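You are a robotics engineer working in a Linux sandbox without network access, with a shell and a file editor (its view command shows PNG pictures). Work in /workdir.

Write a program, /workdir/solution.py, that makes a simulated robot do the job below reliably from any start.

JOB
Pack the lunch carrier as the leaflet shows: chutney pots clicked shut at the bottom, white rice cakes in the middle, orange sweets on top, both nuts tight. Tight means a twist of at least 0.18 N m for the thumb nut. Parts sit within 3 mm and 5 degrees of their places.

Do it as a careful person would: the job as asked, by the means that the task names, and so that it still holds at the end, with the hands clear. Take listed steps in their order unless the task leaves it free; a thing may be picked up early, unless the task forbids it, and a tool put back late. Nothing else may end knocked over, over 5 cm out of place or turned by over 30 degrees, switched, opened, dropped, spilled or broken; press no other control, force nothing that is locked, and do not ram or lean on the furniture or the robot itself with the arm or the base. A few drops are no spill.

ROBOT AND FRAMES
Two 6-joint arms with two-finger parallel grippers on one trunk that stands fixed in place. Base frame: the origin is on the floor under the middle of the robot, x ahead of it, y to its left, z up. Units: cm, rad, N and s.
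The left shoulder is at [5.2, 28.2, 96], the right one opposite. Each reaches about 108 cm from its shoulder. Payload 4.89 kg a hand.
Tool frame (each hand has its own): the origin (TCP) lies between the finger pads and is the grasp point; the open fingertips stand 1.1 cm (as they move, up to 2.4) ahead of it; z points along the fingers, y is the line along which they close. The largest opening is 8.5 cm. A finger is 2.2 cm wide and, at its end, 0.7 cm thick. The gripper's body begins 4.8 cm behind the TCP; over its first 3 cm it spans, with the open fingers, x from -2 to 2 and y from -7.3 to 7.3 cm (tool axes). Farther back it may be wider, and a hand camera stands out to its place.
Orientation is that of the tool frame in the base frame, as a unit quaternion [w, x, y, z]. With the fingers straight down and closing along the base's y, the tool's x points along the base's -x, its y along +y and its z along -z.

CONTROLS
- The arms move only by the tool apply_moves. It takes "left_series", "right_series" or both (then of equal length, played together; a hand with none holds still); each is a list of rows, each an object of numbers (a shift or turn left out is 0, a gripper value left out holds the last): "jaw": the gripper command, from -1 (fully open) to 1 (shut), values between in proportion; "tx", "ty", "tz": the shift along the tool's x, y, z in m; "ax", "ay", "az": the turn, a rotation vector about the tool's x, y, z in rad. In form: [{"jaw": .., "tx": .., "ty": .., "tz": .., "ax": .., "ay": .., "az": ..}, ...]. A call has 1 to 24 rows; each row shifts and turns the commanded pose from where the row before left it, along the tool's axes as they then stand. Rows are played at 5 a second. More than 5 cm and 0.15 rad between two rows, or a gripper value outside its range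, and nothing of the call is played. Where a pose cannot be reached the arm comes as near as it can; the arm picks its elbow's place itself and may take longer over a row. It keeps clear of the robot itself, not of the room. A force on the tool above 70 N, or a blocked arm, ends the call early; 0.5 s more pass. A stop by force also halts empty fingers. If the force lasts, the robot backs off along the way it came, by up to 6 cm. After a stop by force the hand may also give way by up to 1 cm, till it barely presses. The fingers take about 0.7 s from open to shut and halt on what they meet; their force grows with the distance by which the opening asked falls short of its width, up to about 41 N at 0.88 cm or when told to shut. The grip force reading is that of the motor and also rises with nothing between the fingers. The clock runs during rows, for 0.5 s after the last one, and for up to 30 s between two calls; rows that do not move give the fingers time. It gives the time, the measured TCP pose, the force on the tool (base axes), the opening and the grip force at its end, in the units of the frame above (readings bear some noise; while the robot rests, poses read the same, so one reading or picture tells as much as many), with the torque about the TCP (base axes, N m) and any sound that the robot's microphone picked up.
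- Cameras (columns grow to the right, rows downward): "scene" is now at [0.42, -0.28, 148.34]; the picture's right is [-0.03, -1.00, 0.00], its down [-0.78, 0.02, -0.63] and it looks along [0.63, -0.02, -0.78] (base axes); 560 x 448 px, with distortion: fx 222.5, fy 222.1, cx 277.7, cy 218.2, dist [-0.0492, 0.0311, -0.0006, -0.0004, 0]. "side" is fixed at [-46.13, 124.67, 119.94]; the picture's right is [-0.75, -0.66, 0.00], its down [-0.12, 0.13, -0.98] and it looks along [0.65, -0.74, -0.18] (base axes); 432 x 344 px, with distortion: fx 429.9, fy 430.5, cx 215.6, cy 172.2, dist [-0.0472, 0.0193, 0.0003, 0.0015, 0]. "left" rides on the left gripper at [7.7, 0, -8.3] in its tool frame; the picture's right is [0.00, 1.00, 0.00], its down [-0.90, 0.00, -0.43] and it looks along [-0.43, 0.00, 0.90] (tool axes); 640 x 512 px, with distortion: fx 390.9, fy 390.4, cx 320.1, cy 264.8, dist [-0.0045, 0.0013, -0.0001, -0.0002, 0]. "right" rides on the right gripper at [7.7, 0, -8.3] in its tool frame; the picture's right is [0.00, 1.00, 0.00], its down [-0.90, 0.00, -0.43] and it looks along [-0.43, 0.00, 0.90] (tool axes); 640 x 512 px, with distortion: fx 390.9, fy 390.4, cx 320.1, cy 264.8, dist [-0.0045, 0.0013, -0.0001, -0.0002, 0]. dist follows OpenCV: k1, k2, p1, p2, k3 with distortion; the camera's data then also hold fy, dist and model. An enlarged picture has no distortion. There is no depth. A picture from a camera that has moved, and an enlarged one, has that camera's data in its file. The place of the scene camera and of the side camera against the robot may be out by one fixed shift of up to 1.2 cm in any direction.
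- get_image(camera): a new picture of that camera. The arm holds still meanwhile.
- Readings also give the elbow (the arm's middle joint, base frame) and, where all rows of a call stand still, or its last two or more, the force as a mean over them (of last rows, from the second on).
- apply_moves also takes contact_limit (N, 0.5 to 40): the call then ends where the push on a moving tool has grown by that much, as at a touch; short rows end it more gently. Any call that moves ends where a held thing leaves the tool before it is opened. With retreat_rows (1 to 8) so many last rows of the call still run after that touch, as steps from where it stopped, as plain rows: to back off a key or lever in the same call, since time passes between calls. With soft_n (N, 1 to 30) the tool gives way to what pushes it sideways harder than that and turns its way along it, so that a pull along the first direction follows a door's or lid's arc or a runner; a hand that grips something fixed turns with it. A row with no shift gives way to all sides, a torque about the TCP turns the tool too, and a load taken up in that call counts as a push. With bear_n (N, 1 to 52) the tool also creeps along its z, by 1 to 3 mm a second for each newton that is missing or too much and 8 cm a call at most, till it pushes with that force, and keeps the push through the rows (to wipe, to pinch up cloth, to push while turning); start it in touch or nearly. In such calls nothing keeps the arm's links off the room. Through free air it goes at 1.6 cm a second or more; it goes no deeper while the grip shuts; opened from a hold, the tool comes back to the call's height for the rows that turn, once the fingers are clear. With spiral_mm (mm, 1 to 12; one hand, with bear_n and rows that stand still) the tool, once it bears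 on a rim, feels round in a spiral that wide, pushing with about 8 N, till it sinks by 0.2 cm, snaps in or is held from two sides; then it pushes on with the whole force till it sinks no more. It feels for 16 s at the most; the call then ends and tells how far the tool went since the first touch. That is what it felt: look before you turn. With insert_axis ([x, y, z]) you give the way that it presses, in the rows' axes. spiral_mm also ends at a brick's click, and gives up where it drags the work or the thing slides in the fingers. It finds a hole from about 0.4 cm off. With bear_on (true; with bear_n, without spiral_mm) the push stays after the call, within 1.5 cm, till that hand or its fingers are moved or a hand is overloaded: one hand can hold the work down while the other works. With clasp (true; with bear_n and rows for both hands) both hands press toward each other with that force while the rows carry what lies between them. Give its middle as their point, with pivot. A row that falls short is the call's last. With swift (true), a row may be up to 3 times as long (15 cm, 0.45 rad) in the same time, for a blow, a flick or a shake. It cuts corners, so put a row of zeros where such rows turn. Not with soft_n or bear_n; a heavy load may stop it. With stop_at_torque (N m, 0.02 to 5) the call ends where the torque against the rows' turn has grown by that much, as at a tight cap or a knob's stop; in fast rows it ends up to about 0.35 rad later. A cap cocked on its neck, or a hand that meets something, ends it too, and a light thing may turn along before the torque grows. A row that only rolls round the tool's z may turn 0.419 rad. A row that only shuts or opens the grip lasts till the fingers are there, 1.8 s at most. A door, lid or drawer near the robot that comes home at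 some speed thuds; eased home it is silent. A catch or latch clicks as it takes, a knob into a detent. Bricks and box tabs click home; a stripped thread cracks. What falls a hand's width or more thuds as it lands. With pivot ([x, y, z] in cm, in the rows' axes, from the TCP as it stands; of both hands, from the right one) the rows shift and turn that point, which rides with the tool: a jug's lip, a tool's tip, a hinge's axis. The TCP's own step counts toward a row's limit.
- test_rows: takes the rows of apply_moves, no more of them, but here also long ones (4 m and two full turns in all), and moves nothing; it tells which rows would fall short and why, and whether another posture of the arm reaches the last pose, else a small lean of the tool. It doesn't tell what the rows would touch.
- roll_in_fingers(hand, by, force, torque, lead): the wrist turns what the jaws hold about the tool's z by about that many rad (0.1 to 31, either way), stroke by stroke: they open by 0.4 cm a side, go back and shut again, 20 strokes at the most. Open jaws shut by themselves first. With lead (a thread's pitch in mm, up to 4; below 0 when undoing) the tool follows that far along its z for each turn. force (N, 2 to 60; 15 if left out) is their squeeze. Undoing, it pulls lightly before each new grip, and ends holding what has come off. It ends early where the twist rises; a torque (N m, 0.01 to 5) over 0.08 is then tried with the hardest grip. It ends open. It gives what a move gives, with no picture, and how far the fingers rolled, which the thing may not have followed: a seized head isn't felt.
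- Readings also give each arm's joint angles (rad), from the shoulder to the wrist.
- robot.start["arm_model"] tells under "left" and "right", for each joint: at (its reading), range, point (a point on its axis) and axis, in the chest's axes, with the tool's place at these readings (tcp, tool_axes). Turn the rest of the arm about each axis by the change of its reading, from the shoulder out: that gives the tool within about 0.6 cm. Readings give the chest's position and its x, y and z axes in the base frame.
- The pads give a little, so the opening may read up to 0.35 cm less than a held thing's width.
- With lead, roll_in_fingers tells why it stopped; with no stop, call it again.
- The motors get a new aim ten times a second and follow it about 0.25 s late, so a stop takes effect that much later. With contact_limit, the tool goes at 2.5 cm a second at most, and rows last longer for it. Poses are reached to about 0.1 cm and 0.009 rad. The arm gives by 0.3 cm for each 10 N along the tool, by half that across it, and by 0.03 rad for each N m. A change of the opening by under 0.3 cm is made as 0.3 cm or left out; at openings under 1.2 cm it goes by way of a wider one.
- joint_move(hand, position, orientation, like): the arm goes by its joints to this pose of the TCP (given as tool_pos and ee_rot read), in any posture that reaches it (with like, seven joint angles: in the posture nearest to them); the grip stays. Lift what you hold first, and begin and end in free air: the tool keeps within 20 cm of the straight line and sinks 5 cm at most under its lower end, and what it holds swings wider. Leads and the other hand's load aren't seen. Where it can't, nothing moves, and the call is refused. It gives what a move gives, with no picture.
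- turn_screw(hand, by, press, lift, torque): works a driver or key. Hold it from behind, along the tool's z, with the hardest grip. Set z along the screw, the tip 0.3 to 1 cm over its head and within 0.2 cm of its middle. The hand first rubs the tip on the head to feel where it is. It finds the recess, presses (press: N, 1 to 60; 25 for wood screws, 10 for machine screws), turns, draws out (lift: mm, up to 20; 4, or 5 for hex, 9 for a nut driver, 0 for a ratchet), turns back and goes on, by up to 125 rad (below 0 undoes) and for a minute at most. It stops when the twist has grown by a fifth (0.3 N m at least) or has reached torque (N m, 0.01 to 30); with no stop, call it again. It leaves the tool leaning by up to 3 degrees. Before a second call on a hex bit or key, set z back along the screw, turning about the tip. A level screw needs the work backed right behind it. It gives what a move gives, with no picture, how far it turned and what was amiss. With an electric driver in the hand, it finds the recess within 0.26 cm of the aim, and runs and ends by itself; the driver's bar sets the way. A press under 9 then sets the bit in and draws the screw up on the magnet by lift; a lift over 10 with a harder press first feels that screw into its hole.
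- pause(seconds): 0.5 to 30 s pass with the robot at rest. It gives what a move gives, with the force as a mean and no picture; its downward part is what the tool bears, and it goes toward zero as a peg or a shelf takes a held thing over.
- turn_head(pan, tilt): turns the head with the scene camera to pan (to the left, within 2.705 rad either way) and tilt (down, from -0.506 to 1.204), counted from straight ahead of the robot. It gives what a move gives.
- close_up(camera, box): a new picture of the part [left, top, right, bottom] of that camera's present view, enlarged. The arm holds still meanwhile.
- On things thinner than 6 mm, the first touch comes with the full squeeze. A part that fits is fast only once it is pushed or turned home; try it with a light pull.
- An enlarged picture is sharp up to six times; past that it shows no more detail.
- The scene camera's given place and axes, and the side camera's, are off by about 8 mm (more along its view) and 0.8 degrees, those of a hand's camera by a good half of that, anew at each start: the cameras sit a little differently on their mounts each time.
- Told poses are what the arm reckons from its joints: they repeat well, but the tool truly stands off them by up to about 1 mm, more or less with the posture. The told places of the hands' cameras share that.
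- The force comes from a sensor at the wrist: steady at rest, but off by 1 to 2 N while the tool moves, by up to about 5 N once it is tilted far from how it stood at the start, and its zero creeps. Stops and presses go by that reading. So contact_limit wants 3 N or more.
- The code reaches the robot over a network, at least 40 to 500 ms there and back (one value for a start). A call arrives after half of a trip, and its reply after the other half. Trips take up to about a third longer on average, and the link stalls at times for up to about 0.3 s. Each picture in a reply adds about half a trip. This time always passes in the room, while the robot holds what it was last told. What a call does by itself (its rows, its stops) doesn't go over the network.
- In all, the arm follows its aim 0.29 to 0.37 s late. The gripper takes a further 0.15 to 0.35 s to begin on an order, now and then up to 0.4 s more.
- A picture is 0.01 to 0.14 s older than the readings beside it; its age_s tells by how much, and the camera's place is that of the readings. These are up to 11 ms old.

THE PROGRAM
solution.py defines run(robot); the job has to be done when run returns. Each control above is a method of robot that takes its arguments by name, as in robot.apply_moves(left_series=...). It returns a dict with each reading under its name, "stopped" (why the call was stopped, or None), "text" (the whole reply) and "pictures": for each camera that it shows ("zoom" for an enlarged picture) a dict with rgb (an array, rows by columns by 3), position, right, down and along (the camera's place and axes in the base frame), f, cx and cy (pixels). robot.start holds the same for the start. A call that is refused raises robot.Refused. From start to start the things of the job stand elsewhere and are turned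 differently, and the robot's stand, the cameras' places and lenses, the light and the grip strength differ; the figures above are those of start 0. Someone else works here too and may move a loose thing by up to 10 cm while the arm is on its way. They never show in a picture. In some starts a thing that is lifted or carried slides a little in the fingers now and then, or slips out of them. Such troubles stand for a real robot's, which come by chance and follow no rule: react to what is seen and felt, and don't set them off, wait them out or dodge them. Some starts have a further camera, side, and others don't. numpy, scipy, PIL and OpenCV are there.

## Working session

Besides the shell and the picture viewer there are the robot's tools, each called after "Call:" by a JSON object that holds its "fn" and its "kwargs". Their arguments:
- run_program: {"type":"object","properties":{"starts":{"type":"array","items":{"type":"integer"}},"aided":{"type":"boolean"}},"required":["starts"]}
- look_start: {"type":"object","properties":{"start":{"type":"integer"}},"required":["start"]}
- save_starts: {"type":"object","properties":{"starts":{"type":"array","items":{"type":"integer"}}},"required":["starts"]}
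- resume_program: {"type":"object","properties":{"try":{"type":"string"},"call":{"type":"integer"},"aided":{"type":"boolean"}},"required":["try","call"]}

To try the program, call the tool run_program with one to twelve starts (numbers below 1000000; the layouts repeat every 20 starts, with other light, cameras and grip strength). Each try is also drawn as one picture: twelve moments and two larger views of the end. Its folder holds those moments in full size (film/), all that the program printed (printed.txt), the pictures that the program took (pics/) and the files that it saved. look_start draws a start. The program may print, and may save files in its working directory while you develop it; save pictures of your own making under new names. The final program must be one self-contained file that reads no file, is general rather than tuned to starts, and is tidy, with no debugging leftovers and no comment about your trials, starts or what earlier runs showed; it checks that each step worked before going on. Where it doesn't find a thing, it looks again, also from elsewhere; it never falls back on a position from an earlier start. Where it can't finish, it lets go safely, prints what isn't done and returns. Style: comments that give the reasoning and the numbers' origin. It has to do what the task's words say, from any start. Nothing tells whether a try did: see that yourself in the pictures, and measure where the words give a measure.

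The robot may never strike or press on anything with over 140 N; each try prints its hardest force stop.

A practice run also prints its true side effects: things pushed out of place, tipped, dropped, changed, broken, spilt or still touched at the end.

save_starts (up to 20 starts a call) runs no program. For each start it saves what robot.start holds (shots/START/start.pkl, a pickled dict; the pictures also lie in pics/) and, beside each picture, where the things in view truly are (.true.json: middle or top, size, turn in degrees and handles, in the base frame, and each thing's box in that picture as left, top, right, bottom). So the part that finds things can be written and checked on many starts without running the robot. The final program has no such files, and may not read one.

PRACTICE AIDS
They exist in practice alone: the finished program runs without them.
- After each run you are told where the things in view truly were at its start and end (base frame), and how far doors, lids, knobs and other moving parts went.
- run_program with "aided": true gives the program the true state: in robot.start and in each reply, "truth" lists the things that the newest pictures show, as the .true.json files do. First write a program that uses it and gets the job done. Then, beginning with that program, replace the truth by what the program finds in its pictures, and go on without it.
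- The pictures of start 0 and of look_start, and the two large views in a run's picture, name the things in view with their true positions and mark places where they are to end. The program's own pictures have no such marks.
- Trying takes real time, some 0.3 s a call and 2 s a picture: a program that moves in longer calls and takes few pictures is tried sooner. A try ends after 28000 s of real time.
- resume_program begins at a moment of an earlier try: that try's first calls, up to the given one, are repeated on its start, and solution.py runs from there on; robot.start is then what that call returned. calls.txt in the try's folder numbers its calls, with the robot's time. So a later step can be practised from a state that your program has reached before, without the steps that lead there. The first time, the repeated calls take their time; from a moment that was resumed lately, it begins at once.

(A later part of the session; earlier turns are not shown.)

Call:
{"fn": "run_program", "kwargs": {"starts": [1,2,3,11,15,17], "aided": true}}

```text
start 1: the program ran to its end; ended at 1273 s after 589 calls; force stops 0; side effects: none; picture: runs/027_start1/film.png
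truly, at the start (base frame, cm): carrier frame middle [71.9, -3.5, 81.5], turned -41.0 degrees; lunch tin middle [60.6, -15.0, 76.2], turned -41.0 degrees; lunch tin middle [44.8, 0.5, 76.2], turned -52.0 degrees; lunch tin middle [58.7, 11.0, 76.2], turned -52.0 degrees; carrier lid middle [95.3, -20.3, 75.2], turned -39.0 degrees; carrier handle middle [79.2, 3.6, 76.6], turned -52.0 degrees; chutney pot middle [71.4, -25.2, 75.7], turned 106.0 degrees; rice cake middle [75.9, -33.6, 75.6], turned 130.0 degrees; sweet ball middle [84.0, -37.0, 76.0], turned -160.0 degrees; chutney pot middle [79.0, -21.3, 75.7], turned -166.0 degrees; rice cake middle [82.0, -28.5, 75.6], turned 130.0 degrees; sweet ball middle [93.6, -37.7, 75.6], turned 79.0 degrees; pot lid middle [82.1, -13.1, 74.6], turned 151.0 degrees; thumb nut middle [67.7, 20.3, 74.9], turned -21.0 degrees; pot lid middle [89.3, -7.4, 74.6], turned 137.0 degrees; thumb nut middle [70.3, 14.1, 74.9], turned 79.0 degrees
truly, at the end (base frame, cm): carrier frame middle [71.9, -3.5, 81.5], turned -41.0 degrees; lunch tin middle [71.9, -3.6, 76.8], turned -41.0 degrees; lunch tin middle [71.9, -3.4, 80.9], turned -41.0 degrees; lunch tin middle [71.9, -3.5, 85.0], turned -41.0 degrees; carrier lid middle [72.0, -3.5, 88.0], turned -41.0 degrees; carrier handle middle [71.9, -3.5, 90.2], turned -41.0 degrees; chutney pot middle [74.0, -1.3, 76.3], turned -155.0 degrees; rice cake middle [73.9, -1.2, 80.3], turned 169.0 degrees; sweet ball middle [73.8, -1.4, 84.8], turned -82.0 degrees; chutney pot middle [69.9, -5.8, 76.3], turned -158.0 degrees; rice cake middle [81.9, -28.7, 75.6], turned 127.0 degrees; thumb nut middle [77.5, -8.4, 89.5], turned -31.0 degrees; thumb nut middle [70.3, 14.1, 74.9],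 turned 79.0 degrees; lunch carrier leaflet middle [93.1, 10.8, 87.3], turned -43.0 degrees
280 right arm: stopped in row 4 (right hand): the held thing left the tool; the commanded pose is now the measured one; looking again
504 the thumb nut is not where it was; looking again
532 the thumb nut is not where it was; looking again
561 the thumb nut is not where it was; looking again
589 the thumb nut is not where it was; looking again
589 TROUBLE the thumb nut could not be put on

start 2: the program ran to its end; ended at 988 s after 569 calls; force stops 0; side effects: none; picture: runs/027_start2/film.png
truly, at the start (base frame, cm): carrier frame middle [69.1, 6.7, 81.5], turned -43.0 degrees; lunch tin middle [55.4, -3.5, 76.2], turned 46.0 degrees; lunch tin middle [40.2, 9.8, 76.2], turned -14.0 degrees; lunch tin middle [57.5, 22.5, 76.2], turned -49.0 degrees; carrier lid middle [92.4, -8.2, 75.2], turned -47.0 degrees; carrier handle middle [76.4, 14.1, 76.6], turned -44.0 degrees; chutney pot middle [66.5, -17.6, 75.7], turned 21.0 degrees; rice cake middle [73.9, -22.8, 75.6], turned -38.0 degrees; sweet ball middle [82.9, -24.8, 76.0], turned -148.0 degrees; chutney pot middle [73.3, -12.9, 75.7], turned 140.0 degrees; rice cake middle [79.4, -18.0, 75.6], turned 140.0 degrees; sweet ball middle [62.5, -23.5, 75.6], turned -16.0 degrees; pot lid middle [79.4, -2.5, 74.6], turned 136.0 degrees; thumb nut middle [73.7, 40.3, 74.9], turned 163.0 degrees; pot lid middle [84.1, 3.4, 74.6], turned 137.0 degrees; thumb nut middle [72.3, 31.3, 74.9], turned 163.0 degrees
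truly, at the end (base frame, cm): carrier frame middle [69.1, 6.7, 81.5], turned -43.0 degrees; lunch tin middle [69.2, 6.7, 76.8], turned -43.0 degrees; lunch tin middle [69.2, 6.6, 80.9], turned -43.0 degrees; lunch tin middle [69.1, 6.6, 85.0], turned -43.0 degrees; carrier lid middle [69.1, 6.6, 88.0], turned -42.0 degrees; carrier handle middle [69.1, 6.7, 90.2], turned -42.0 degrees; chutney pot middle [67.2, 4.5, 76.3], turned 18.0 degrees; rice cake middle [71.2, 8.7, 80.3], turned -11.0 degrees; sweet ball middle [71.1, 8.8, 84.8], turned -102.0 degrees; chutney pot middle [71.2, 8.9, 76.3], turned -164.0 degrees; rice cake middle [66.9, 4.2, 80.3], turned 106.0 degrees; sweet ball middle [67.1, 4.4, 84.8], turned -19.0 degrees; pot lid middle [67.2, 4.5, 77.4], turned -168.0 degrees; thumb nut middle [73.7, 40.3, 74.9], turned 163.0 degrees; pot lid middle [71.2, 8.9, 77.4], turned -76.0 degrees; thumb nut middle [72.3, 31.3, 74.9], turned 163.0 degrees
262 the rice cake is not in its place; looking again
484 the thumb nut is not where it was; looking again
512 the thumb nut is not where it was; looking again
540 the thumb nut is not where it was; looking again
569 the thumb nut is not where it was; looking again
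569 TROUBLE the thumb nut could not be put on

start 3: the program ran to its end; ended at 957 s after 499 calls; force stops 0; side effects: none; picture: runs/027_start3/film.png
truly, at the start (base frame, cm): carrier frame middle [66.8, -4.6, 81.5], turned -46.0 degrees; lunch tin middle [53.9, -14.4, 76.2], turned -56.0 degrees; lunch tin middle [38.8, -0.3, 76.2], turned -49.0 degrees; lunch tin middle [49.4, 10.9, 76.2], turned -47.0 degrees; carrier lid middle [90.4, -20.1, 75.2], turned -53.0 degrees; carrier handle middle [71.6, 7.0, 76.6], turned -46.0 degrees; chutney pot middle [64.3, -29.0, 75.7], turned 138.0 degrees; rice cake middle [70.2, -34.3, 75.6], turned 138.0 degrees; sweet ball middle [75.2, -38.6, 76.0], turned -55.0 degrees; chutney pot middle [68.8, -21.2, 75.7], turned 89.0 degrees; rice cake middle [75.5, -28.4, 75.6], turned 138.0 degrees; sweet ball middle [83.8, -33.0, 76.0], turned 82.0 degrees; pot lid middle [77.6, -13.3, 74.6], turned 129.0 degrees; thumb nut middle [65.9, 25.3, 74.9], turned 146.0 degrees; pot lid middle [83.4, -6.6, 74.6], turned 138.0 degrees; thumb nut middle [54.8, 21.7, 74.9], turned 12.0 degrees
truly, at the end (base frame, cm): carrier frame middle [66.8, -4.6, 81.5], turned -46.0 degrees; lunch tin middle [66.8, -4.6, 76.8], turned -47.0 degrees; lunch tin middle [66.8, -4.6, 80.9], turned -47.0 degrees; lunch tin middle [66.7, -4.5, 85.0], turned -47.0 degrees; carrier lid middle [66.8, -4.6, 88.0], turned -46.0 degrees; carrier handle middle [66.8, -4.6, 90.2], turned -47.0 degrees; chutney pot middle [69.0, -2.5, 76.3], turned -169.0 degrees; rice cake middle [64.4, -6.8, 80.3], turned 180.0 degrees; sweet ball middle [69.0, -2.3, 84.8], turned -3.0 degrees; chutney pot middle [64.7, -6.6, 76.3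], turned 82.0 degrees; rice cake middle [69.0, -2.5, 80.3], turned 171.0 degrees; pot lid middle [64.7, -6.6, 77.4], turned 162.0 degrees; thumb nut middle [65.9, 25.3, 74.9], turned 146.0 degrees; pot lid middle [69.0, -2.5, 77.4], turned 142.0 degrees; thumb nut middle [54.8, 21.7, 74.9], turned 12.0 degrees; lunch carrier leaflet middle [87.8, 9.9, 87.3], turned -46.0 degrees
415 the thumb nut is not where it was; looking again
443 the thumb nut is not where it was; looking again
471 the thumb nut is not where it was; looking again
499 the thumb nut is not where it was; looking again
499 TROUBLE the thumb nut could not be put on

start 11: the program ran to its end; ended at 301 s after 141 calls; force stops 0; side effects: tf pot0 is still touched; picture: runs/027_start11/film.png
truly, at the start (base frame, cm): carrier frame middle [76.4, 0.5, 81.5], turned -49.0 degrees; lunch tin middle [65.1, -11.8, 76.2], turned 129.0 degrees; lunch tin middle [47.6, 2.4, 76.2], turned -67.0 degrees; lunch tin middle [61.8, 14.4, 76.2], turned -49.0 degrees; carrier lid middle [106.3, -11.2, 75.2], turned -41.0 degrees; carrier handle middle [79.3, 13.7, 76.6], turned -47.0 degrees; chutney pot middle [76.4, -23.9, 75.7], turned 136.0 degrees; rice cake middle [82.2, -29.3, 75.6], turned 136.0 degrees; sweet ball middle [87.9, -34.8, 76.0], turned 136.0 degrees; chutney pot middle [83.4, -15.9, 75.7], turned -54.0 degrees; rice cake middle [88.4, -24.8, 75.6], turned -58.0 degrees; sweet ball middle [96.0, -27.9, 76.0], turned -31.0 degrees; pot lid middle [86.6, -8.3, 74.6], turned 139.0 degrees; thumb nut middle [63.7, 28.2, 74.9], turned 99.0 degrees; pot lid middle [94.2, -4.1, 74.6], turned 21.0 degrees; thumb nut middle [68.1, 22.7, 74.9], turned 124.0 degrees
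truly, at the end (base frame, cm): carrier frame middle [76.4, 0.5, 81.5], turned -49.0 degrees; lunch tin middle [76.4, 0.6, 76.8], turned 131.0 degrees; lunch tin middle [47.6, 2.4, 76.2], turned -67.0 degrees; lunch tin middle [61.8, 14.4, 76.2], turned -49.0 degrees; carrier lid middle [106.3, -11.2, 75.2], turned -41.0 degrees; carrier handle middle [79.3, 13.7, 76.6], turned -47.0 degrees; chutney pot middle [76.7, -24.1, 75.8], turned 136.0 degrees; rice cake middle [82.2, -29.3, 75.6], turned 136.0 degrees; sweet ball middle [87.9, -34.8, 76.0], turned 136.0 degrees; chutney pot middle [83.4, -15.9, 75.7], turned -54.0 degrees; rice cake middle [88.4, -24.8, 75.6], turned -58.0 degrees; sweet ball middle [96.0, -27.9, 76.0], turned -31.0 degrees; pot lid middle [86.6, -8.3, 74.6], turned 139.0 degrees; thumb nut middle [63.7, 28.2, 74.9], turned 99.0 degrees; pot lid middle [94.2, -4.1, 74.6], turned 21.0 degrees; thumb nut middle [68.1, 22.7, 74.9], turned 124.0 degrees
45 the tin is not where it was; looking again
120 the chutney pot does not go down; looking again
127 the chutney pot does not go down; looking again
134 the chutney pot does not go down; looking again
141 the chutney pot does not go down; looking again
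141 TROUBLE the chutney pot could not be put on

start 15: the program ran to its end; ended at 643 s after 289 calls; force stops 0; side effects: none; picture: runs/027_start15/film.png
truly, at the start (base frame, cm): carrier frame middle [68.9, 1.5, 81.5], turned -44.0 degrees; lunch tin middle [57.1, -11.5, 76.2], turned -55.0 degrees; lunch tin middle [43.4, 3.2, 76.2], turned -50.0 degrees; lunch tin middle [54.4, 13.4, 76.2], turned -45.0 degrees; carrier lid middle [94.5, -17.9, 75.2], turned -46.0 degrees; carrier handle middle [76.2, 6.9, 76.6], turned -45.0 degrees; chutney pot middle [68.2, -24.7, 75.7], turned -145.0 degrees; rice cake middle [72.7, -31.8, 75.6], turned 135.0 degrees; sweet ball middle [77.2, -39.7, 76.0], turned 24.0 degrees; chutney pot middle [72.8, -20.6, 75.7], turned 135.0 degrees; rice cake middle [78.4, -26.2, 75.6], turned 135.0 degrees; sweet ball middle [85.4, -33.1, 76.0], turned -129.0 degrees; pot lid middle [81.1, -9.4, 74.6], turned 137.0 degrees; thumb nut middle [60.9, 32.3, 74.9], turned 127.0 degrees; pot lid middle [88.0, -6.0, 74.6], turned 134.0 degrees; thumb nut middle [59.2, 24.5, 74.9], turned 85.0 degrees
truly, at the end (base frame, cm): carrier frame middle [68.9, 1.6, 81.5], turned -44.0 degrees; lunch tin middle [57.1, -11.5, 76.2], turned -55.0 degrees; lunch tin middle [69.1, 1.6, 76.8], turned -44.0 degrees; lunch tin middle [54.4, 13.4, 76.2], turned -45.0 degrees; carrier lid middle [94.5, -17.9, 75.2], turned -46.0 degrees; carrier handle middle [76.2, 6.9, 76.6], turned -45.0 degrees; chutney pot middle [67.0, -0.6, 76.3], turned -35.0 degrees; rice cake middle [72.7, -31.8, 75.6], turned 135.0 degrees; sweet ball middle [77.2, -39.7, 76.0], turned 24.0 degrees; chutney pot middle [71.1, 3.8, 76.3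], turned -169.0 degrees; rice cake middle [78.4, -26.2, 75.6], turned 135.0 degrees; sweet ball middle [85.4, -33.1, 76.0], turned -130.0 degrees; pot lid middle [71.1, 3.8, 77.4], turned 174.0 degrees; thumb nut middle [60.9, 32.3, 74.9], turned 127.0 degrees; pot lid middle [64.7, 2.3, 79.1], turned -41.0 degrees; thumb nut middle [59.2, 24.5, 74.9], turned 85.0 degrees
103 right arm: stopped in row 8 (right hand): the held thing left the tool; the commanded pose is now the measured one; looking again
155 the chutney pot is not in its place; looking again
254 right arm: stopped in row 19 (right hand): the held thing left the tool; the commanded pose is now the measured one; looking again
289 TROUBLE the pot lid did not click

start 17: the program ran to its end; ended at 428 s after 216 calls; force stops 0; side effects: none; picture: runs/027_start17/film.png
truly, at the start (base frame, cm): carrier frame middle [77.1, -3.3, 81.5], turned -49.0 degrees; lunch tin middle [67.1, -15.8, 76.2], turned -54.0 degrees; lunch tin middle [53.0, -0.2, 76.2], turned -47.0 degrees; lunch tin middle [62.3, 11.7, 76.2], turned 139.0 degrees; carrier lid middle [102.6, -20.1, 75.2], turned -34.0 degrees; carrier handle middle [86.7, 4.3, 76.6], turned -40.0 degrees; chutney pot middle [78.7, -27.8, 75.7], turned -110.0 degrees; rice cake middle [83.1, -34.3, 75.6], turned 134.0 degrees; sweet ball middle [88.6, -39.9, 76.0], turned 134.0 degrees; chutney pot middle [83.2, -23.1, 75.7], turned 134.0 degrees; rice cake middle [88.8, -28.7, 75.6], turned 134.0 degrees; sweet ball middle [95.1, -36.6, 76.0], turned 115.0 degrees; pot lid middle [88.1, -11.9, 74.6], turned 142.0 degrees; thumb nut middle [71.0, 25.7, 74.9], turned 175.0 degrees; pot lid middle [95.5, -6.2, 74.6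], turned 138.0 degrees; thumb nut middle [83.1, 26.1, 74.9], turned 79.0 degrees
truly, at the end (base frame, cm): carrier frame middle [77.1, -3.3, 81.5], turned -49.0 degrees; lunch tin middle [77.2, -3.2, 76.8], turned -49.0 degrees; lunch tin middle [53.0, -0.2, 76.2], turned -47.0 degrees; lunch tin middle [62.3, 11.7, 76.2], turned 139.0 degrees; carrier lid middle [102.6, -20.1, 75.2], turned -34.0 degrees; carrier handle middle [84.5, 2.4, 75.1], turned -56.0 degrees; chutney pot middle [79.6, -1.1, 76.3], turned 10.0 degrees; rice cake middle [83.1, -34.3, 75.6], turned 134.0 degrees; sweet ball middle [88.6, -39.9, 76.0], turned 134.0 degrees; chutney pot middle [74.7, -5.2, 76.3], turned -175.0 degrees; rice cake middle [88.8, -28.7, 75.6], turned 134.0 degrees; sweet ball middle [95.1, -36.6, 76.0], turned 115.0 degrees; pot lid middle [79.6, -1.1, 77.4], turned 172.0 degrees; pot lid middle [74.7, -5.2, 77.4], turned 139.0 degrees; lunch carrier leaflet middle [101.4, 8.9, 87.3], turned -44.0 degrees; lunch tray middle [85.9, -31.5, 74.5], turned -46.0 degrees
208 left arm: stopped in row 7 (left hand): the held thing left the tool; the commanded pose is now the measured one; looking again
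211 no clear way for the left arm; looking again
214 no clear way for the left arm; looking again
216 left arm: out of reach; looking again
216 TROUBLE the tin could not be put on
```

```bash
cd /workdir; tail -qn1 runs/027*/log.txt
```

```text
 589 1272.2 real 1171 s
 141  301.3 real 327 s
 289  642.6 real 629 s
 216  427.6 real 429 s
 569  987.4 real 960 s
 499  956.9 real 921 s
```

```bash
cd /workdir && ls && wc -l src/* dev/* && cat src/a_head.py src/b_parts.py
```

```text
dev
pics
runs
shots
solution.py
src
start0
tmp
   68 src/a_head.py
  141 src/b_parts.py
  274 src/c_vision.py
  131 src/d_arm.py
  110 src/e_plan.py
  438 src/f_job.py
   85 dev/base0.py
    3 dev/both.sh
    4 dev/build.sh
   20 dev/col.py
   20 dev/cr.py
   20 dev/data.py
   48 dev/fake.py
   28 dev/fit.py
    2 dev/l.sh
    3 dev/lg.sh
  104 dev/log.py
   22 dev/map.py
  100 dev/meas.py
   44 dev/meas2.py
   24 dev/meas3.py
   14 dev/mont.py
   20 dev/rz.py
    4 dev/sub.py
   44 dev/t_cal.py
   19 dev/t_det.py
   12 dev/tr.py
 1802 total
"""Packs a three-tier lunch carrier in the order of its leaflet.

Lengths are in cm, angles in rad, forces in N. A pose is a 4 x 4 matrix in the base frame.
"""
import itertools

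import cv2
import numpy as np
from scipy.spatial.transform import Rotation


class Trouble(Exception):
    """A step did not go as planned; the text says what was seen or felt."""


# ---------------------------------------------------------------- poses

def pose(position=(0, 0, 0), turn=(0, 0, 0)):
    T = np.eye(4)
    T[:3, :3] = cv2.Rodrigues(np.array(turn, float))[0]
    T[:3, 3] = position
    return T


def level(position, yaw=0.0):
    return pose(position, (0, 0, yaw))


def raised(T, height):
    return pose((0, 0, height)) @ T


def carry(T, points):
    return np.asarray(points, float) @ T[:3, :3].T + T[:3, 3]


def heading(T):
    return np.arctan2(T[1, 0] - T[0, 1], T[0, 0] + T[1, 1])


def tilt(T):
    return np.arccos(np.clip(T[2, 2], -1, 1))


def turn_of(T):
    return Rotation.from_matrix(T[:3, :3]).as_rotvec()


def apart(A, B):
    """The distance between two poses, seen from above."""
    return np.linalg.norm(A[:2, 3] - B[:2, 3])


def wrap(angle, period=2 * np.pi):
    return (angle + period / 2) % period - period / 2


def first(items):
    return items[0]


inv = np.linalg.inv
FINGERS_DOWN = np.diag([-1.0, 1, -1, 1])


def hand_pose(position, yaw, lean=0.0):
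    """At yaw 0 the camera is on the robot's side; a lean points the fingers away from it."""
    return level(position, yaw) @ pose(turn=(0, -lean, 0)) @ FINGERS_DOWN


# ---------------------------------------------------------------- shapes of the things
# Sizes are those of the real parts, measured in close-up pictures. Each part's origin is the
# middle of its underside, with x along the line of the two rods.

def ring(radius, z, x=0.0, y=0.0, span=(0, 360), count=32):
    angle = np.radians(np.linspace(*span, count + 1))
    return np.column_stack([x + radius * np.cos(angle), y + radius * np.sin(angle), np.full(count + 1, z)])


def stroke(*corners, count=8):
    return np.vstack([np.linspace(a, b, count, endpoint=False) for a, b in zip(corners, corners[1:])] + [corners[-1]])


def both_ends(*lines):
    return [line * flip for line in lines for flip in ((1, 1, 1), (-1, -1, 1))]


def turned(*profile, x=0.0):
    """Points on a round body with this profile of (radius, height)."""
    return np.vstack([ring(radius, z, x, count=48) for radius, z in profile])


def eyelets(outer, z):
    return both_ends(ring(outer, z, ROD_X, span=(-110, 110), count=20), ring(0.4, z, ROD_X, count=16))


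def block(top, radius=0.0, half=(0, 0), at=(0, 0), bottom=0.0, wall=np.inf):
    """An upright prism over a rectangle that is widened by radius (so also a cylinder);
    with a wall thickness it is hollow."""
    return (*at, *half, radius, bottom, top, wall)


def depth_outside(blocks, points):
    """Signed distance of points from the nearest of some blocks; flat points ignore height."""
    nearest = np.inf
    for x, y, half_x, half_y, radius, bottom, top, wall in blocks:
        x, y = np.abs(points[..., 0] - x) - half_x, np.abs(points[..., 1] - y) - half_y
        depth = outside_corner(x, y) - radius
        depth = np.maximum(depth, -depth - wall)
        if points.shape[-1] == 3:
            depth = outside_corner(depth, np.maximum(points[..., 2] - top, bottom - points[..., 2]))
        nearest = np.minimum(nearest, depth)
    return nearest


def outside_corner(a, b):
    return np.where((a > 0) & (b > 0), np.sqrt(a * a + b * b), np.maximum(a, b))


class Kind:
    """blocks: its bulk. lines: its sharp edges. bodies: its convex pieces, whose outline depends
    on the view. colour, at the height patch_z and within the outline of patch, marks it from afar.
    period: the turn after which it looks the same (0 if round)."""

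    def __init__(self, name, count, blocks, colour, patch_z, lines=(), bodies=(), patch=None, period=0.0):
        self.name, self.count, self.blocks, self.lines, self.bodies = name, count, blocks, lines, bodies
        self.colour, self.patch_z, self.patch, self.period = colour, patch_z, patch or blocks, period
        self.height = max(b[6] for b in blocks)
        self.radius = max(np.hypot(abs(b[0]) + b[2], abs(b[1]) + b[3]) + b[4] for b in blocks)


ROD_X, ROD_TOP = 7.4, 15.0
RODS = (ROD_X, -ROD_X)
WELL_Y, FLOOR = 3.0, 0.4        # a tin's two wells; the floor's height in a tin and in the tray

FRAME = Kind(
    "frame", 1, [block(0.6, 6.0), block(0.6, half=(8.35, 1.0))] + [block(ROD_TOP, 0.3, at=(x, 0)) for x in RODS],
    "grey", 0.6, period=np.pi,
    lines=both_ends(ring(6.0, 0.6, span=(12, 168)),
                    stroke((6.1, -1, 0.6), (8.35, -1, 0.6), (8.35, 1, 0.6), (6.1, 1, 0.6)),
                    ring(0.205, ROD_TOP, ROD_X, count=24)))
TIN = Kind(
    "tin", 3, [block(4.4, 6.2, wall=0.3), block(FLOOR, 6.2)] + [block(3.8, 1.0, at=(x, 0), bottom=3.4) for x in RODS],
    "grey", 4.3, period=np.pi, patch=[block(0, 6.2), block(0, 1.0, half=(ROD_X, 0))],
    lines=both_ends(ring(6.21, 4.39, span=(10, 170)), ring(5.93, 4.39, span=(0, 180)), ring(5.76, FLOOR, span=(0, 180), count=16),
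                    ring(2.53, FLOOR, y=WELL_Y, count=16), ring(2.7, 0.74, y=WELL_Y, count=16)) + eyelets(0.99, 3.8))
LID = Kind(
    "carrier lid", 1, [block(1.0, 6.25), block(0.8, 1.0, half=(ROD_X, 0)), block(2.4, 0.78)], "grey", 0.7, period=np.pi,
    lines=both_ends(ring(6.25, 0.68, span=(10, 170))) + eyelets(1.0, 0.8),
    bodies=[turned((0.78, 1.1), (0.78, 2.2), (0.58, 2.4))])
HANDLE = Kind(
    "handle", 1, [block(0.4, 1.05, half=(ROD_X, 0)), block(5.1, half=(3.5, 0.5), bottom=3.8)]
    + [block(5.3, half=(0.2, 1.0), at=(x, 0)) for x in (3.55, -3.55)], "grey", 0.4, period=np.pi,
    patch=[block(0.4, 1.0, half=(1.4, 0), at=(x, 0)) for x in (6, -6)],
    lines=eyelets(1.1, 0.4) + both_ends(*[stroke((6.6, y, 0.4), (3.7, y, 0.4), (3.7, y, 5.2)) for y in (0.98, -0.98)],
                                        *[stroke((x, -1, 5.27), (x, 1, 5.27), count=6) for x in (3.44, 3.71)]),
    bodies=[turned((0.65, -3.4), (0.65, 3.4), x=4.45)[:, ::-1]])
POT = Kind("chutney pot", 2, [block(2.7, 2.0)], "chutney", 2.5, lines=[ring(2.0, 2.7, count=24), ring(1.85, 2.7, count=72)])
CAP = Kind("pot lid", 2, [block(1.2, 2.3)], "red", 0.7, lines=[ring(2.3, 1.17)], bodies=[turned((2.28, 0.02), (2.3, 1.17))])
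CAKE = Kind("rice cake", 2, [block(2.4, 2.38)], "white", 1.5,
            lines=[ring(2.02, 2.05, count=16), ring(2.4, 1.45, count=24)],
            bodies=[turned((2.3, 0.55), (2.4, 1.45), (2.02, 2.05), (0.5, 2.4))])
BALL = [(1.74 * np.cos(a), 1.56 + 1.74 * np.sin(a)) for a in np.linspace(-0.08, 1.4, 12)]      # it sits in a paper cup
SWEET = Kind("sweet", 2, [block(3.3, 2.08)], "orange", 1.7, bodies=[turned(*BALL), turned((2.03, 1.1), *BALL)])
NUT = Kind("thumb nut", 2, [block(1.9, 1.3)], "black", 1.3, bodies=[turned((0.8, 0), (1.27, 0.6), (1.27, 1.68), (1.12, 1.9))])
TRAY = Kind(
    "tray", 1, [block(FLOOR, 1.5, half=(11, 7.5)), block(1.2, 1.5, half=(11, 7.5), wall=1.0)], "not blue", 1.0, period=np.pi,
    lines=both_ends(stroke((10.5, 9, 1), (-10.5, 9, 1), count=24), stroke((12.5, -7, 1), (12.5, 7, 1), count=24)))
# The leaflet is a board that leans back on a stand; its bulk is modelled as a flight of steps.
LEAFLET = Kind(
    "leaflet", 1, [block(3 * k + 2, half=(21, 9.5 - 0.83 * k), at=(0, 9.5 + 0.83 * k)) for k in range(10)],
    "grey", 0.5, period=2 * np.pi, patch=[block(0, half=(21, 5), at=(0, 5))],
    lines=[stroke((-21, 15.1, 27), (-21, 0, 0.55), (21, 0, 0.55), (21, 15.1, 27), count=32)])
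KINDS = [LEAFLET, TRAY, TIN, FRAME, LID, HANDLE, CAP, SWEET, CAKE, POT, NUT]


class Part:
    def __init__(self, kind, T):
        self.kind, self.T = kind, T

    def distance(self, points):
        return depth_outside(self.kind.blocks, carry(inv(self.T), points))


# ---------------------------------------------------------------- shape of the hand

def beads(a, b, radius):
    """A bar from a to b as a row of spheres (x, y, z, radius)."""
    count = int(np.linalg.norm(np.subtract(b, a)) / max(radius, 0.6)) + 2
    return np.column_stack([np.linspace(a, b, count), np.full(count, radius)])


def fingertip(width):
    """How far the tips stand ahead of the TCP: the fingers swing on links of 5.7 cm."""
    return np.sqrt(5.715 ** 2 - (width / 2 - 0.49) ** 2) - 3.25


def hand_spheres(width):
    """The gripper at this opening in its tool frame: pads, their holders, links, body, camera."""
    y, z = width / 2, fingertip(width)
    knuckle = (0, np.interp(width, (0, 5.4), (5.6, 6.3)), -6.6 - 0.28 * width)
    finger = np.vstack(
        [beads((x, y + 0.35, z - 0.3), (x, y + 0.35, z - 3.5), 0.37) for x in (-0.8, 0, 0.8)]
        + [beads((x, y + 0.9, z - 1.05), (x, y + 0.9, z - 4), 0.42) for x in (-0.4, 0.4)]
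        + [beads((x, y + 0.7, z - 4.45), (x, 1.3, -8), 0.7) for x in (-1.15, 0, 1.15)]
        + [beads((-0.75, y + 2.5, z - 5.05), (0.75, y + 2.5, z - 5.05), 0.7),
           beads((0, y + 2.4, z - 5.3), knuckle, 0.9), beads((0, 0.5, -7), (0, 2.5, -8.5), 2.1)])
    return np.vstack([finger, finger * (1, -1, 1, 1), beads((0, 0, -12.5), (0, 0, -25), 4.3),
                      beads((-4, 0, -9.5), (-4, 0, -11), 2.0), [(8, 0, -10.05, 2.2)]])
```

```bash
cd /workdir && cat src/c_vision.py
```

```text
# ---------------------------------------------------------------- pictures

def ramp(value, zero, one):
    return np.clip((value - zero) / (one - zero), 0, 1)


class Camera:
    def __init__(self):
        self.mount = np.eye(4)      # how it truly sits, against what is told
        self.table_tint = None      # log(R/G) and log(B/G) of the table top, as it sees them


class View:
    """A picture with its geometry. For a hand's camera, fingers holds the gripper's spheres."""

    def __init__(self, picture, camera, fingers=(), scale=1.0):
        self.camera, self.fingers = camera, fingers
        self.told = pose(picture["position"], Rotation.from_matrix(
            np.column_stack([picture["right"], picture["down"], picture["along"]])).as_rotvec())
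        self.focal = scale * np.array([picture["f"], picture.get("fy", picture["f"])])
        self.centre = scale * np.array([picture["cx"], picture["cy"]]) - 0.5    # told from the pixel's corner
        self.bend = picture.get("dist", (0, 0))[:2]
        self.rgb = cv2.resize(picture["rgb"], None, fx=scale, fy=scale, interpolation=cv2.INTER_AREA)
        # Edges are sought in brightness and two colour differences; these weigh more, as shadows lack them.
        mix = np.float32([[1 / 3, -1.5, -0.75], [1 / 3, 0, 1.5], [1 / 3, 1.5, -0.75]])
        self.detail = cv2.GaussianBlur(self.rgb.astype(np.float32) @ mix, (0, 0), 0.7)
        self.mask_fingers()

    def mask_fingers(self):
        self.free = np.zeros(self.rgb.shape[:2], np.uint8)
        self.free[4:-4, 4:-4] = 1
        for *middle, radius in self.fingers:
            seen = carry(inv(self.T), middle)
            if radius < 1 and seen[2] > 3:
                size = self.focal[0] * (radius + 0.1) * np.linalg.norm(seen) / seen[2] ** 2
                cv2.circle(self.free, np.int32(self.project(middle)).tolist(), int(size), 0, -1)

    @property
    def T(self):
        return self.told @ self.camera.mount

    def project(self, points):
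        seen = carry(inv(self.T), points)
        flat = np.clip(seen[..., :2] / np.maximum(seen[..., 2:], 0.01), -9, 9)
        r2 = np.minimum((flat ** 2).sum(-1, keepdims=True), 3)
        return flat * (1 + self.bend[0] * r2 + self.bend[1] * r2 ** 2) * self.focal + self.centre

    @staticmethod
    def sample(image, pixels, how=cv2.INTER_LINEAR):
        return cv2.remap(image, pixels.astype(np.float32), None, how)

    def shows(self, pixels):
        return self.sample(self.free, pixels, cv2.INTER_NEAREST) > 0

    def tint(self):
        logs = np.log(cv2.GaussianBlur(self.rgb.astype(np.float32), (0, 0), 1.2) + 3)
        return logs[..., ::2] - logs[..., 1:2]

    def likeness(self, colour):
        """How well each pixel has this colour, 0 to 1. Tints count from the blue table's, which
        takes out the camera's colour cast; a neutral grey is then about 0.2 redder."""
        red, blue = np.moveaxis(self.tint() - self.camera.table_tint, -1, 0)
        light = cv2.blur(self.rgb.mean(2, dtype=np.float32), (3, 3))
        bare = (np.hypot(red, blue) < 0.12) & (self.free > 0)
        light /= np.median(light[bare] if bare.sum() > 500 else light)
        grey = ramp(red, 0.06, 0.16) * ramp(red, 0.6, 0.45) * ramp(blue, -0.7, -0.5)
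        return {"grey": lambda: grey,
                "white": lambda: grey * ramp(light, 1.0, 1.4),
                "black": lambda: grey * ramp(light, 1.5, 1.1),
                "red": lambda: ramp(red, 0.5, 0.8) * ramp(blue, -0.7, -0.5),
                "orange": lambda: ramp(red, 0.3, 0.5) * ramp(blue, -0.45, -0.65),
                "chutney": lambda: ramp(red, 0.2, 0.1) * ramp(blue, -0.35, -0.65),
                "not blue": lambda: ramp(blue, -0.1, -0.25)}[colour]()


def plan_grid(middle, reach, z, cell):
    """Level points round middle; rows run along y and columns along x."""
    steps = np.arange(-int(reach / cell), int(reach / cell) + 1) * cell
    x, y = np.meshgrid(middle[0] + steps, middle[1] + steps)
    return np.dstack([x, y, np.full_like(x, z)])


def mosaic(views, grid, layer):
    """Mean of layer(view) over the views that show each point of the grid, and where any does."""
    total, count = 0, 0
    for view in views:
        pixels = view.project(grid)
        shown = view.shows(pixels)
        total, count = total + view.sample(layer(view), pixels) * shown, count + shown
    return (total / np.maximum(count, 1)).astype(np.float32), count > 0


def find_table(views, z):
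    """The table top, as the rectangle round the largest blue area in front of the robot."""
    grid = plan_grid((85, 0), 65, z, 0.5)
    blue, shown = mosaic(views, grid, lambda view: view.tint() @ np.float32((-1, 1)))
    room, top = np.percentile(blue[shown], (30, 96))
    mask = cv2.morphologyEx(np.uint8(shown & (blue > (room + top) / 2)), cv2.MORPH_OPEN, np.ones((2, 2)))
    count, labels, stats, _ = cv2.connectedComponentsWithStats(cv2.dilate(mask, np.ones((7, 7))))
    if count < 2 or top - room < 0.2:
        raise Trouble("no table in sight")
    points = grid[(labels == 1 + stats[1:, cv2.CC_STAT_AREA].argmax()) & (mask > 0)]
    middle, size, degrees = cv2.minAreaRect(np.float32(points[:, :2]))
    slab = block(0, half=np.divide(size, 2), bottom=-z)
    return Part(Kind("table", 1, [slab], None, 0), level((*middle, z), np.radians(degrees)))


def learn_table_tint(views, table):
    """More than a third of the top lies bare, and that is the bluest of what is on it."""
    grid = plan_grid(table.T[:2, 3], table.kind.radius, table.T[2, 3], 0.5)
    on_top = table.distance(grid) < 0.01
    tints = np.vstack([view.sample(view.tint(), view.project(grid))[on_top & view.shows(view.project(grid))]
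                       for view in views])
    blue = tints[:, 1] - tints[:, 0]
    return np.median(tints[blue > np.percentile(blue, 60)], axis=0)


def propose(kind, views, table, count):
    """Rough poses at which the kind's colour fills its outline and ends there, best first."""
    cell = 0.4 if kind.radius > 3 else 0.25
    grid = plan_grid(table.T[:2, 3], table.kind.radius + 2, table.T[2, 3] + kind.patch_z, cell)
    likeness, _ = mosaic(views, grid, lambda view: view.likeness(kind.colour))
    around = plan_grid((0, 0), kind.radius + 1, 0, cell)
    yaws = np.arange(0, max(kind.period, 1e-3), 0.7 / kind.radius)
    best, best_yaw = np.zeros(likeness.shape), np.zeros(likeness.shape)
    for yaw in yaws:
        outside = depth_outside(kind.patch, carry(level((0, 0, 0), -yaw), around)[..., :2])
        inner, outer = (outside < 0) & (outside > -1.5), (outside > 0) & (outside < 1)
        score = cv2.filter2D(likeness, -1, np.float32(inner / inner.sum() - outer / outer.sum()))
        best_yaw[score > best] = yaw
        best = np.maximum(best, score)
    best[table.distance(grid) > kind.patch_z + 0.01] = 0
    found = []
    while len(found) < count and best.max() > 0.15:
        at = np.unravel_index(best.argmax(), best.shape)
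        found.append((best[at], level((*grid[at][:2], table.T[2, 3]), best_yaw[at])))
        best[np.linalg.norm(grid - grid[at], axis=2) < min(kind.radius, 4)] = 0
    return found


def outline(part, view, others):
    """The part's edge points that the view shows, in the part's frame, with their pixels and
    the edges' normals in the picture."""
    lines = list(part.kind.lines)
    for body in part.kind.bodies:
        pixels = view.project(carry(part.T, body))
        order = cv2.convexHull(np.float32(pixels), returnPoints=False).ravel()
        order = np.r_[order, order[0]]
        way = np.r_[0, np.cumsum(np.linalg.norm(np.diff(pixels[order], axis=0), axis=1))]
        even = np.linspace(0, way[-1], 33 if part.kind.period else 81)
        lines.append(np.column_stack([np.interp(even, way, axis) for axis in body[order].T]))
    points = np.vstack([line[1:-1] for line in lines])
    ahead = np.vstack([line[2:] - line[:-2] for line in lines])
    placed = carry(part.T, points)
    pixels = view.project(placed)
    normals = (view.project(carry(part.T, points + 0.01 * ahead)) - pixels)[:, ::-1] * (1, -1)
    normals /= np.linalg.norm(normals, axis=1, keepdims=True) + 1e-12
    shown = view.shows(pixels[None])[0]
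    sight = view.T[:3, 3] - placed
    sight /= np.linalg.norm(sight, axis=1, keepdims=True)
    steps = np.arange(0.5, 24, 0.5)
    rays = placed[:, None] + sight[:, None] * steps[:, None]
    if part.kind.period == np.pi:   # the blocks of these parts are exact enough to hide their own edges
        shown &= (part.distance(rays[:, :24]) > np.minimum(0.15 * steps[:24] - 0.15, 0.15)).all(1)
    for other in others:
        near = np.linalg.norm(rays[..., :2] - other.T[:2, 3], axis=2).min(1) < other.kind.radius
        if other is not part and (near & shown).any():
            shown[near] &= other.distance(rays[near]).min(1) > 0.15
    return points[shown], pixels[shown], normals[shown]


STEP = 0.25     # pixels between the samples across an edge


def edge_strength(view, pixels, normals, reach):
    """Change of colour per pixel across each edge point, at offsets within reach; the change
    along the edge is taken off, so that grain and crossing edges count for little."""
    offsets = np.arange(-int(reach / STEP) - 2, int(reach / STEP) + 3) * STEP
    across = pixels[:, None] + offsets[:, None] * normals[:, None]
    left, middle, right = (view.sample(view.detail, across + side * normals[:, None, ::-1] * (1, -1), cv2.INTER_CUBIC)
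                           for side in (-1, 0, 1))
    colour = (left + middle + right) / 3
    strength = np.linalg.norm(colour[:, 4:] - colour[:, :-4], axis=2)
    return offsets[2:-2], strength, np.linalg.norm(right - left, axis=2)[:, 2:-2] / 2


def nearest_edges(view, pixels, normals, reach):
    """Offset of the best edge within reach of each point, and whether there is one."""
    offsets, strength, along = edge_strength(view, pixels, normals, reach)
    inner = strength[:, 1:-1]
    peak = (inner >= strength[:, :-2]) & (inner > strength[:, 2:]) & (inner > 2.5 + 2 * along[:, 1:-1])
    at = (peak * np.sqrt(inner) / (1 + (offsets[1:-1] / reach) ** 2)).argmax(1) + 1
    before, here, after = (strength[np.arange(len(at)), at + k] for k in (-1, 0, 1))
    return offsets[at] + STEP * (after - before) / np.maximum(4 * here - 2 * before - 2 * after, 1e-3), peak.any(1)


def sensitivity(part, view, points, normals):
    """Pixels that each point moves along its normal for a shift and turn of the part, and of
    the camera, each in its own frame."""
    between = inv(view.T) @ part.T
    seen = carry(between, points)
    slope = np.column_stack([normals, -(normals * seen[:, :2]).sum(1) / seen[:, 2]]) * view.focal[0] / seen[:, 2:]
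    own = slope @ between[:3, :3]
    return np.hstack([own, np.cross(points, own)]), -np.hstack([slope, np.cross(seen, slope)])


def adjust(parts, views, freedom, reaches, others=(), cameras=()):
    """Robust least squares that draws the parts' edges onto those in the pictures. freedom is
    the spread expected of a part's shift and turn; the cameras named get their mounts fitted too."""
    spread = np.r_[np.tile(freedom, len(parts)), np.tile((0.5, 0.5, 0.5, 0.02, 0.02, 0.02), len(cameras))]
    total = np.zeros(len(spread))
    for reach in reaches:
        rows, misses = [np.zeros((0, len(spread)))], [np.zeros(0)]
        for (i, part), view in itertools.product(enumerate(parts), views):
            points, pixels, normals = outline(part, view, others)
            if len(points):
                offsets, found = nearest_edges(view, pixels, normals, reach)
                row = np.zeros((found.sum(), len(spread) // 6, 6))
                row[:, i], of_camera = sensitivity(part, view, points[found], normals[found])
                if view.camera in cameras:
                    row[:, len(parts) + cameras.index(view.camera)] = of_camera
                rows.append(row.reshape(-1, len(spread)) * spread)
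                misses.append(offsets[found])
        rows, misses, change = np.vstack(rows), np.concatenate(misses), np.zeros(len(spread))
        for _ in range(6):
            weighted = rows.T / (1 + (3 * (rows @ change - misses) / reach) ** 2)
            change = np.linalg.solve(weighted @ rows + np.eye(len(spread)), weighted @ misses - total)
        total += change
        twists = (change * spread).reshape(-1, 2, 3)
        for part, twist in zip(parts, twists):
            part.T = part.T @ pose(*twist)
        for camera, twist in zip(cameras, twists[len(parts):]):
            camera.mount = camera.mount @ pose(*twist)


def agreement(part, views, others=()):
    """The share of the part's visible edges that the pictures bear out."""
    hits = []
    for view in views:
        points, pixels, normals = outline(part, view, others)
        if len(points):
            scale = view.focal[0] / np.linalg.norm(view.T[:3, 3] - part.T[:3, 3])
            hits.extend(nearest_edges(view, pixels, normals, 0.9 + 0.04 * scale)[1])
    return np.sum(hits) / max(len(hits), 20)


TRIALS = np.vstack([np.zeros(6), np.random.default_rng(0).uniform(-2, 2, (3000, 6))])


def locate(part, views, freedom, others=()):
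    """Fits the part's pose within about twice freedom of the present one; gives the agreement.
    Least squares alone may settle on a neighbouring edge, so trial poses are scored first."""
    freedom, expected = np.array(freedom, float), part.T
    for scale in (1, 0.35):
        trials = TRIALS * freedom * scale
        score = -0.1 * ((TRIALS * scale * (freedom > 0)) ** 2).sum(1)
        for view in views:
            points, pixels, normals = outline(part, view, others)
            if len(points):
                moved = np.clip(sensitivity(part, view, points, normals)[0] @ trials.T, -60, 60)
                offsets, strength, along = edge_strength(view, pixels, normals, np.abs(moved).max() + 1)
                merit = np.maximum(strength - along - 1, 0)
                slack = 2 * int(moved.std() / 6 / STEP) + 1
                merit = cv2.blur(cv2.dilate(merit / (merit + 4), np.ones((1, slack))), (slack, 1))
                score += np.take_along_axis(merit, np.rint((moved - offsets[0]) / STEP).astype(int), 1).sum(0)
        part.T = part.T @ pose(*trials[score.argmax()].reshape(2, 3))
    fits = []
    for part.T in (expected, part.T):
        adjust([part], views, freedom, (3, 2, 1.5), others)
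        fits.append((agreement(part, views, others), part.T))
    agreed, part.T = max(fits, key=first)
    return agreed
```

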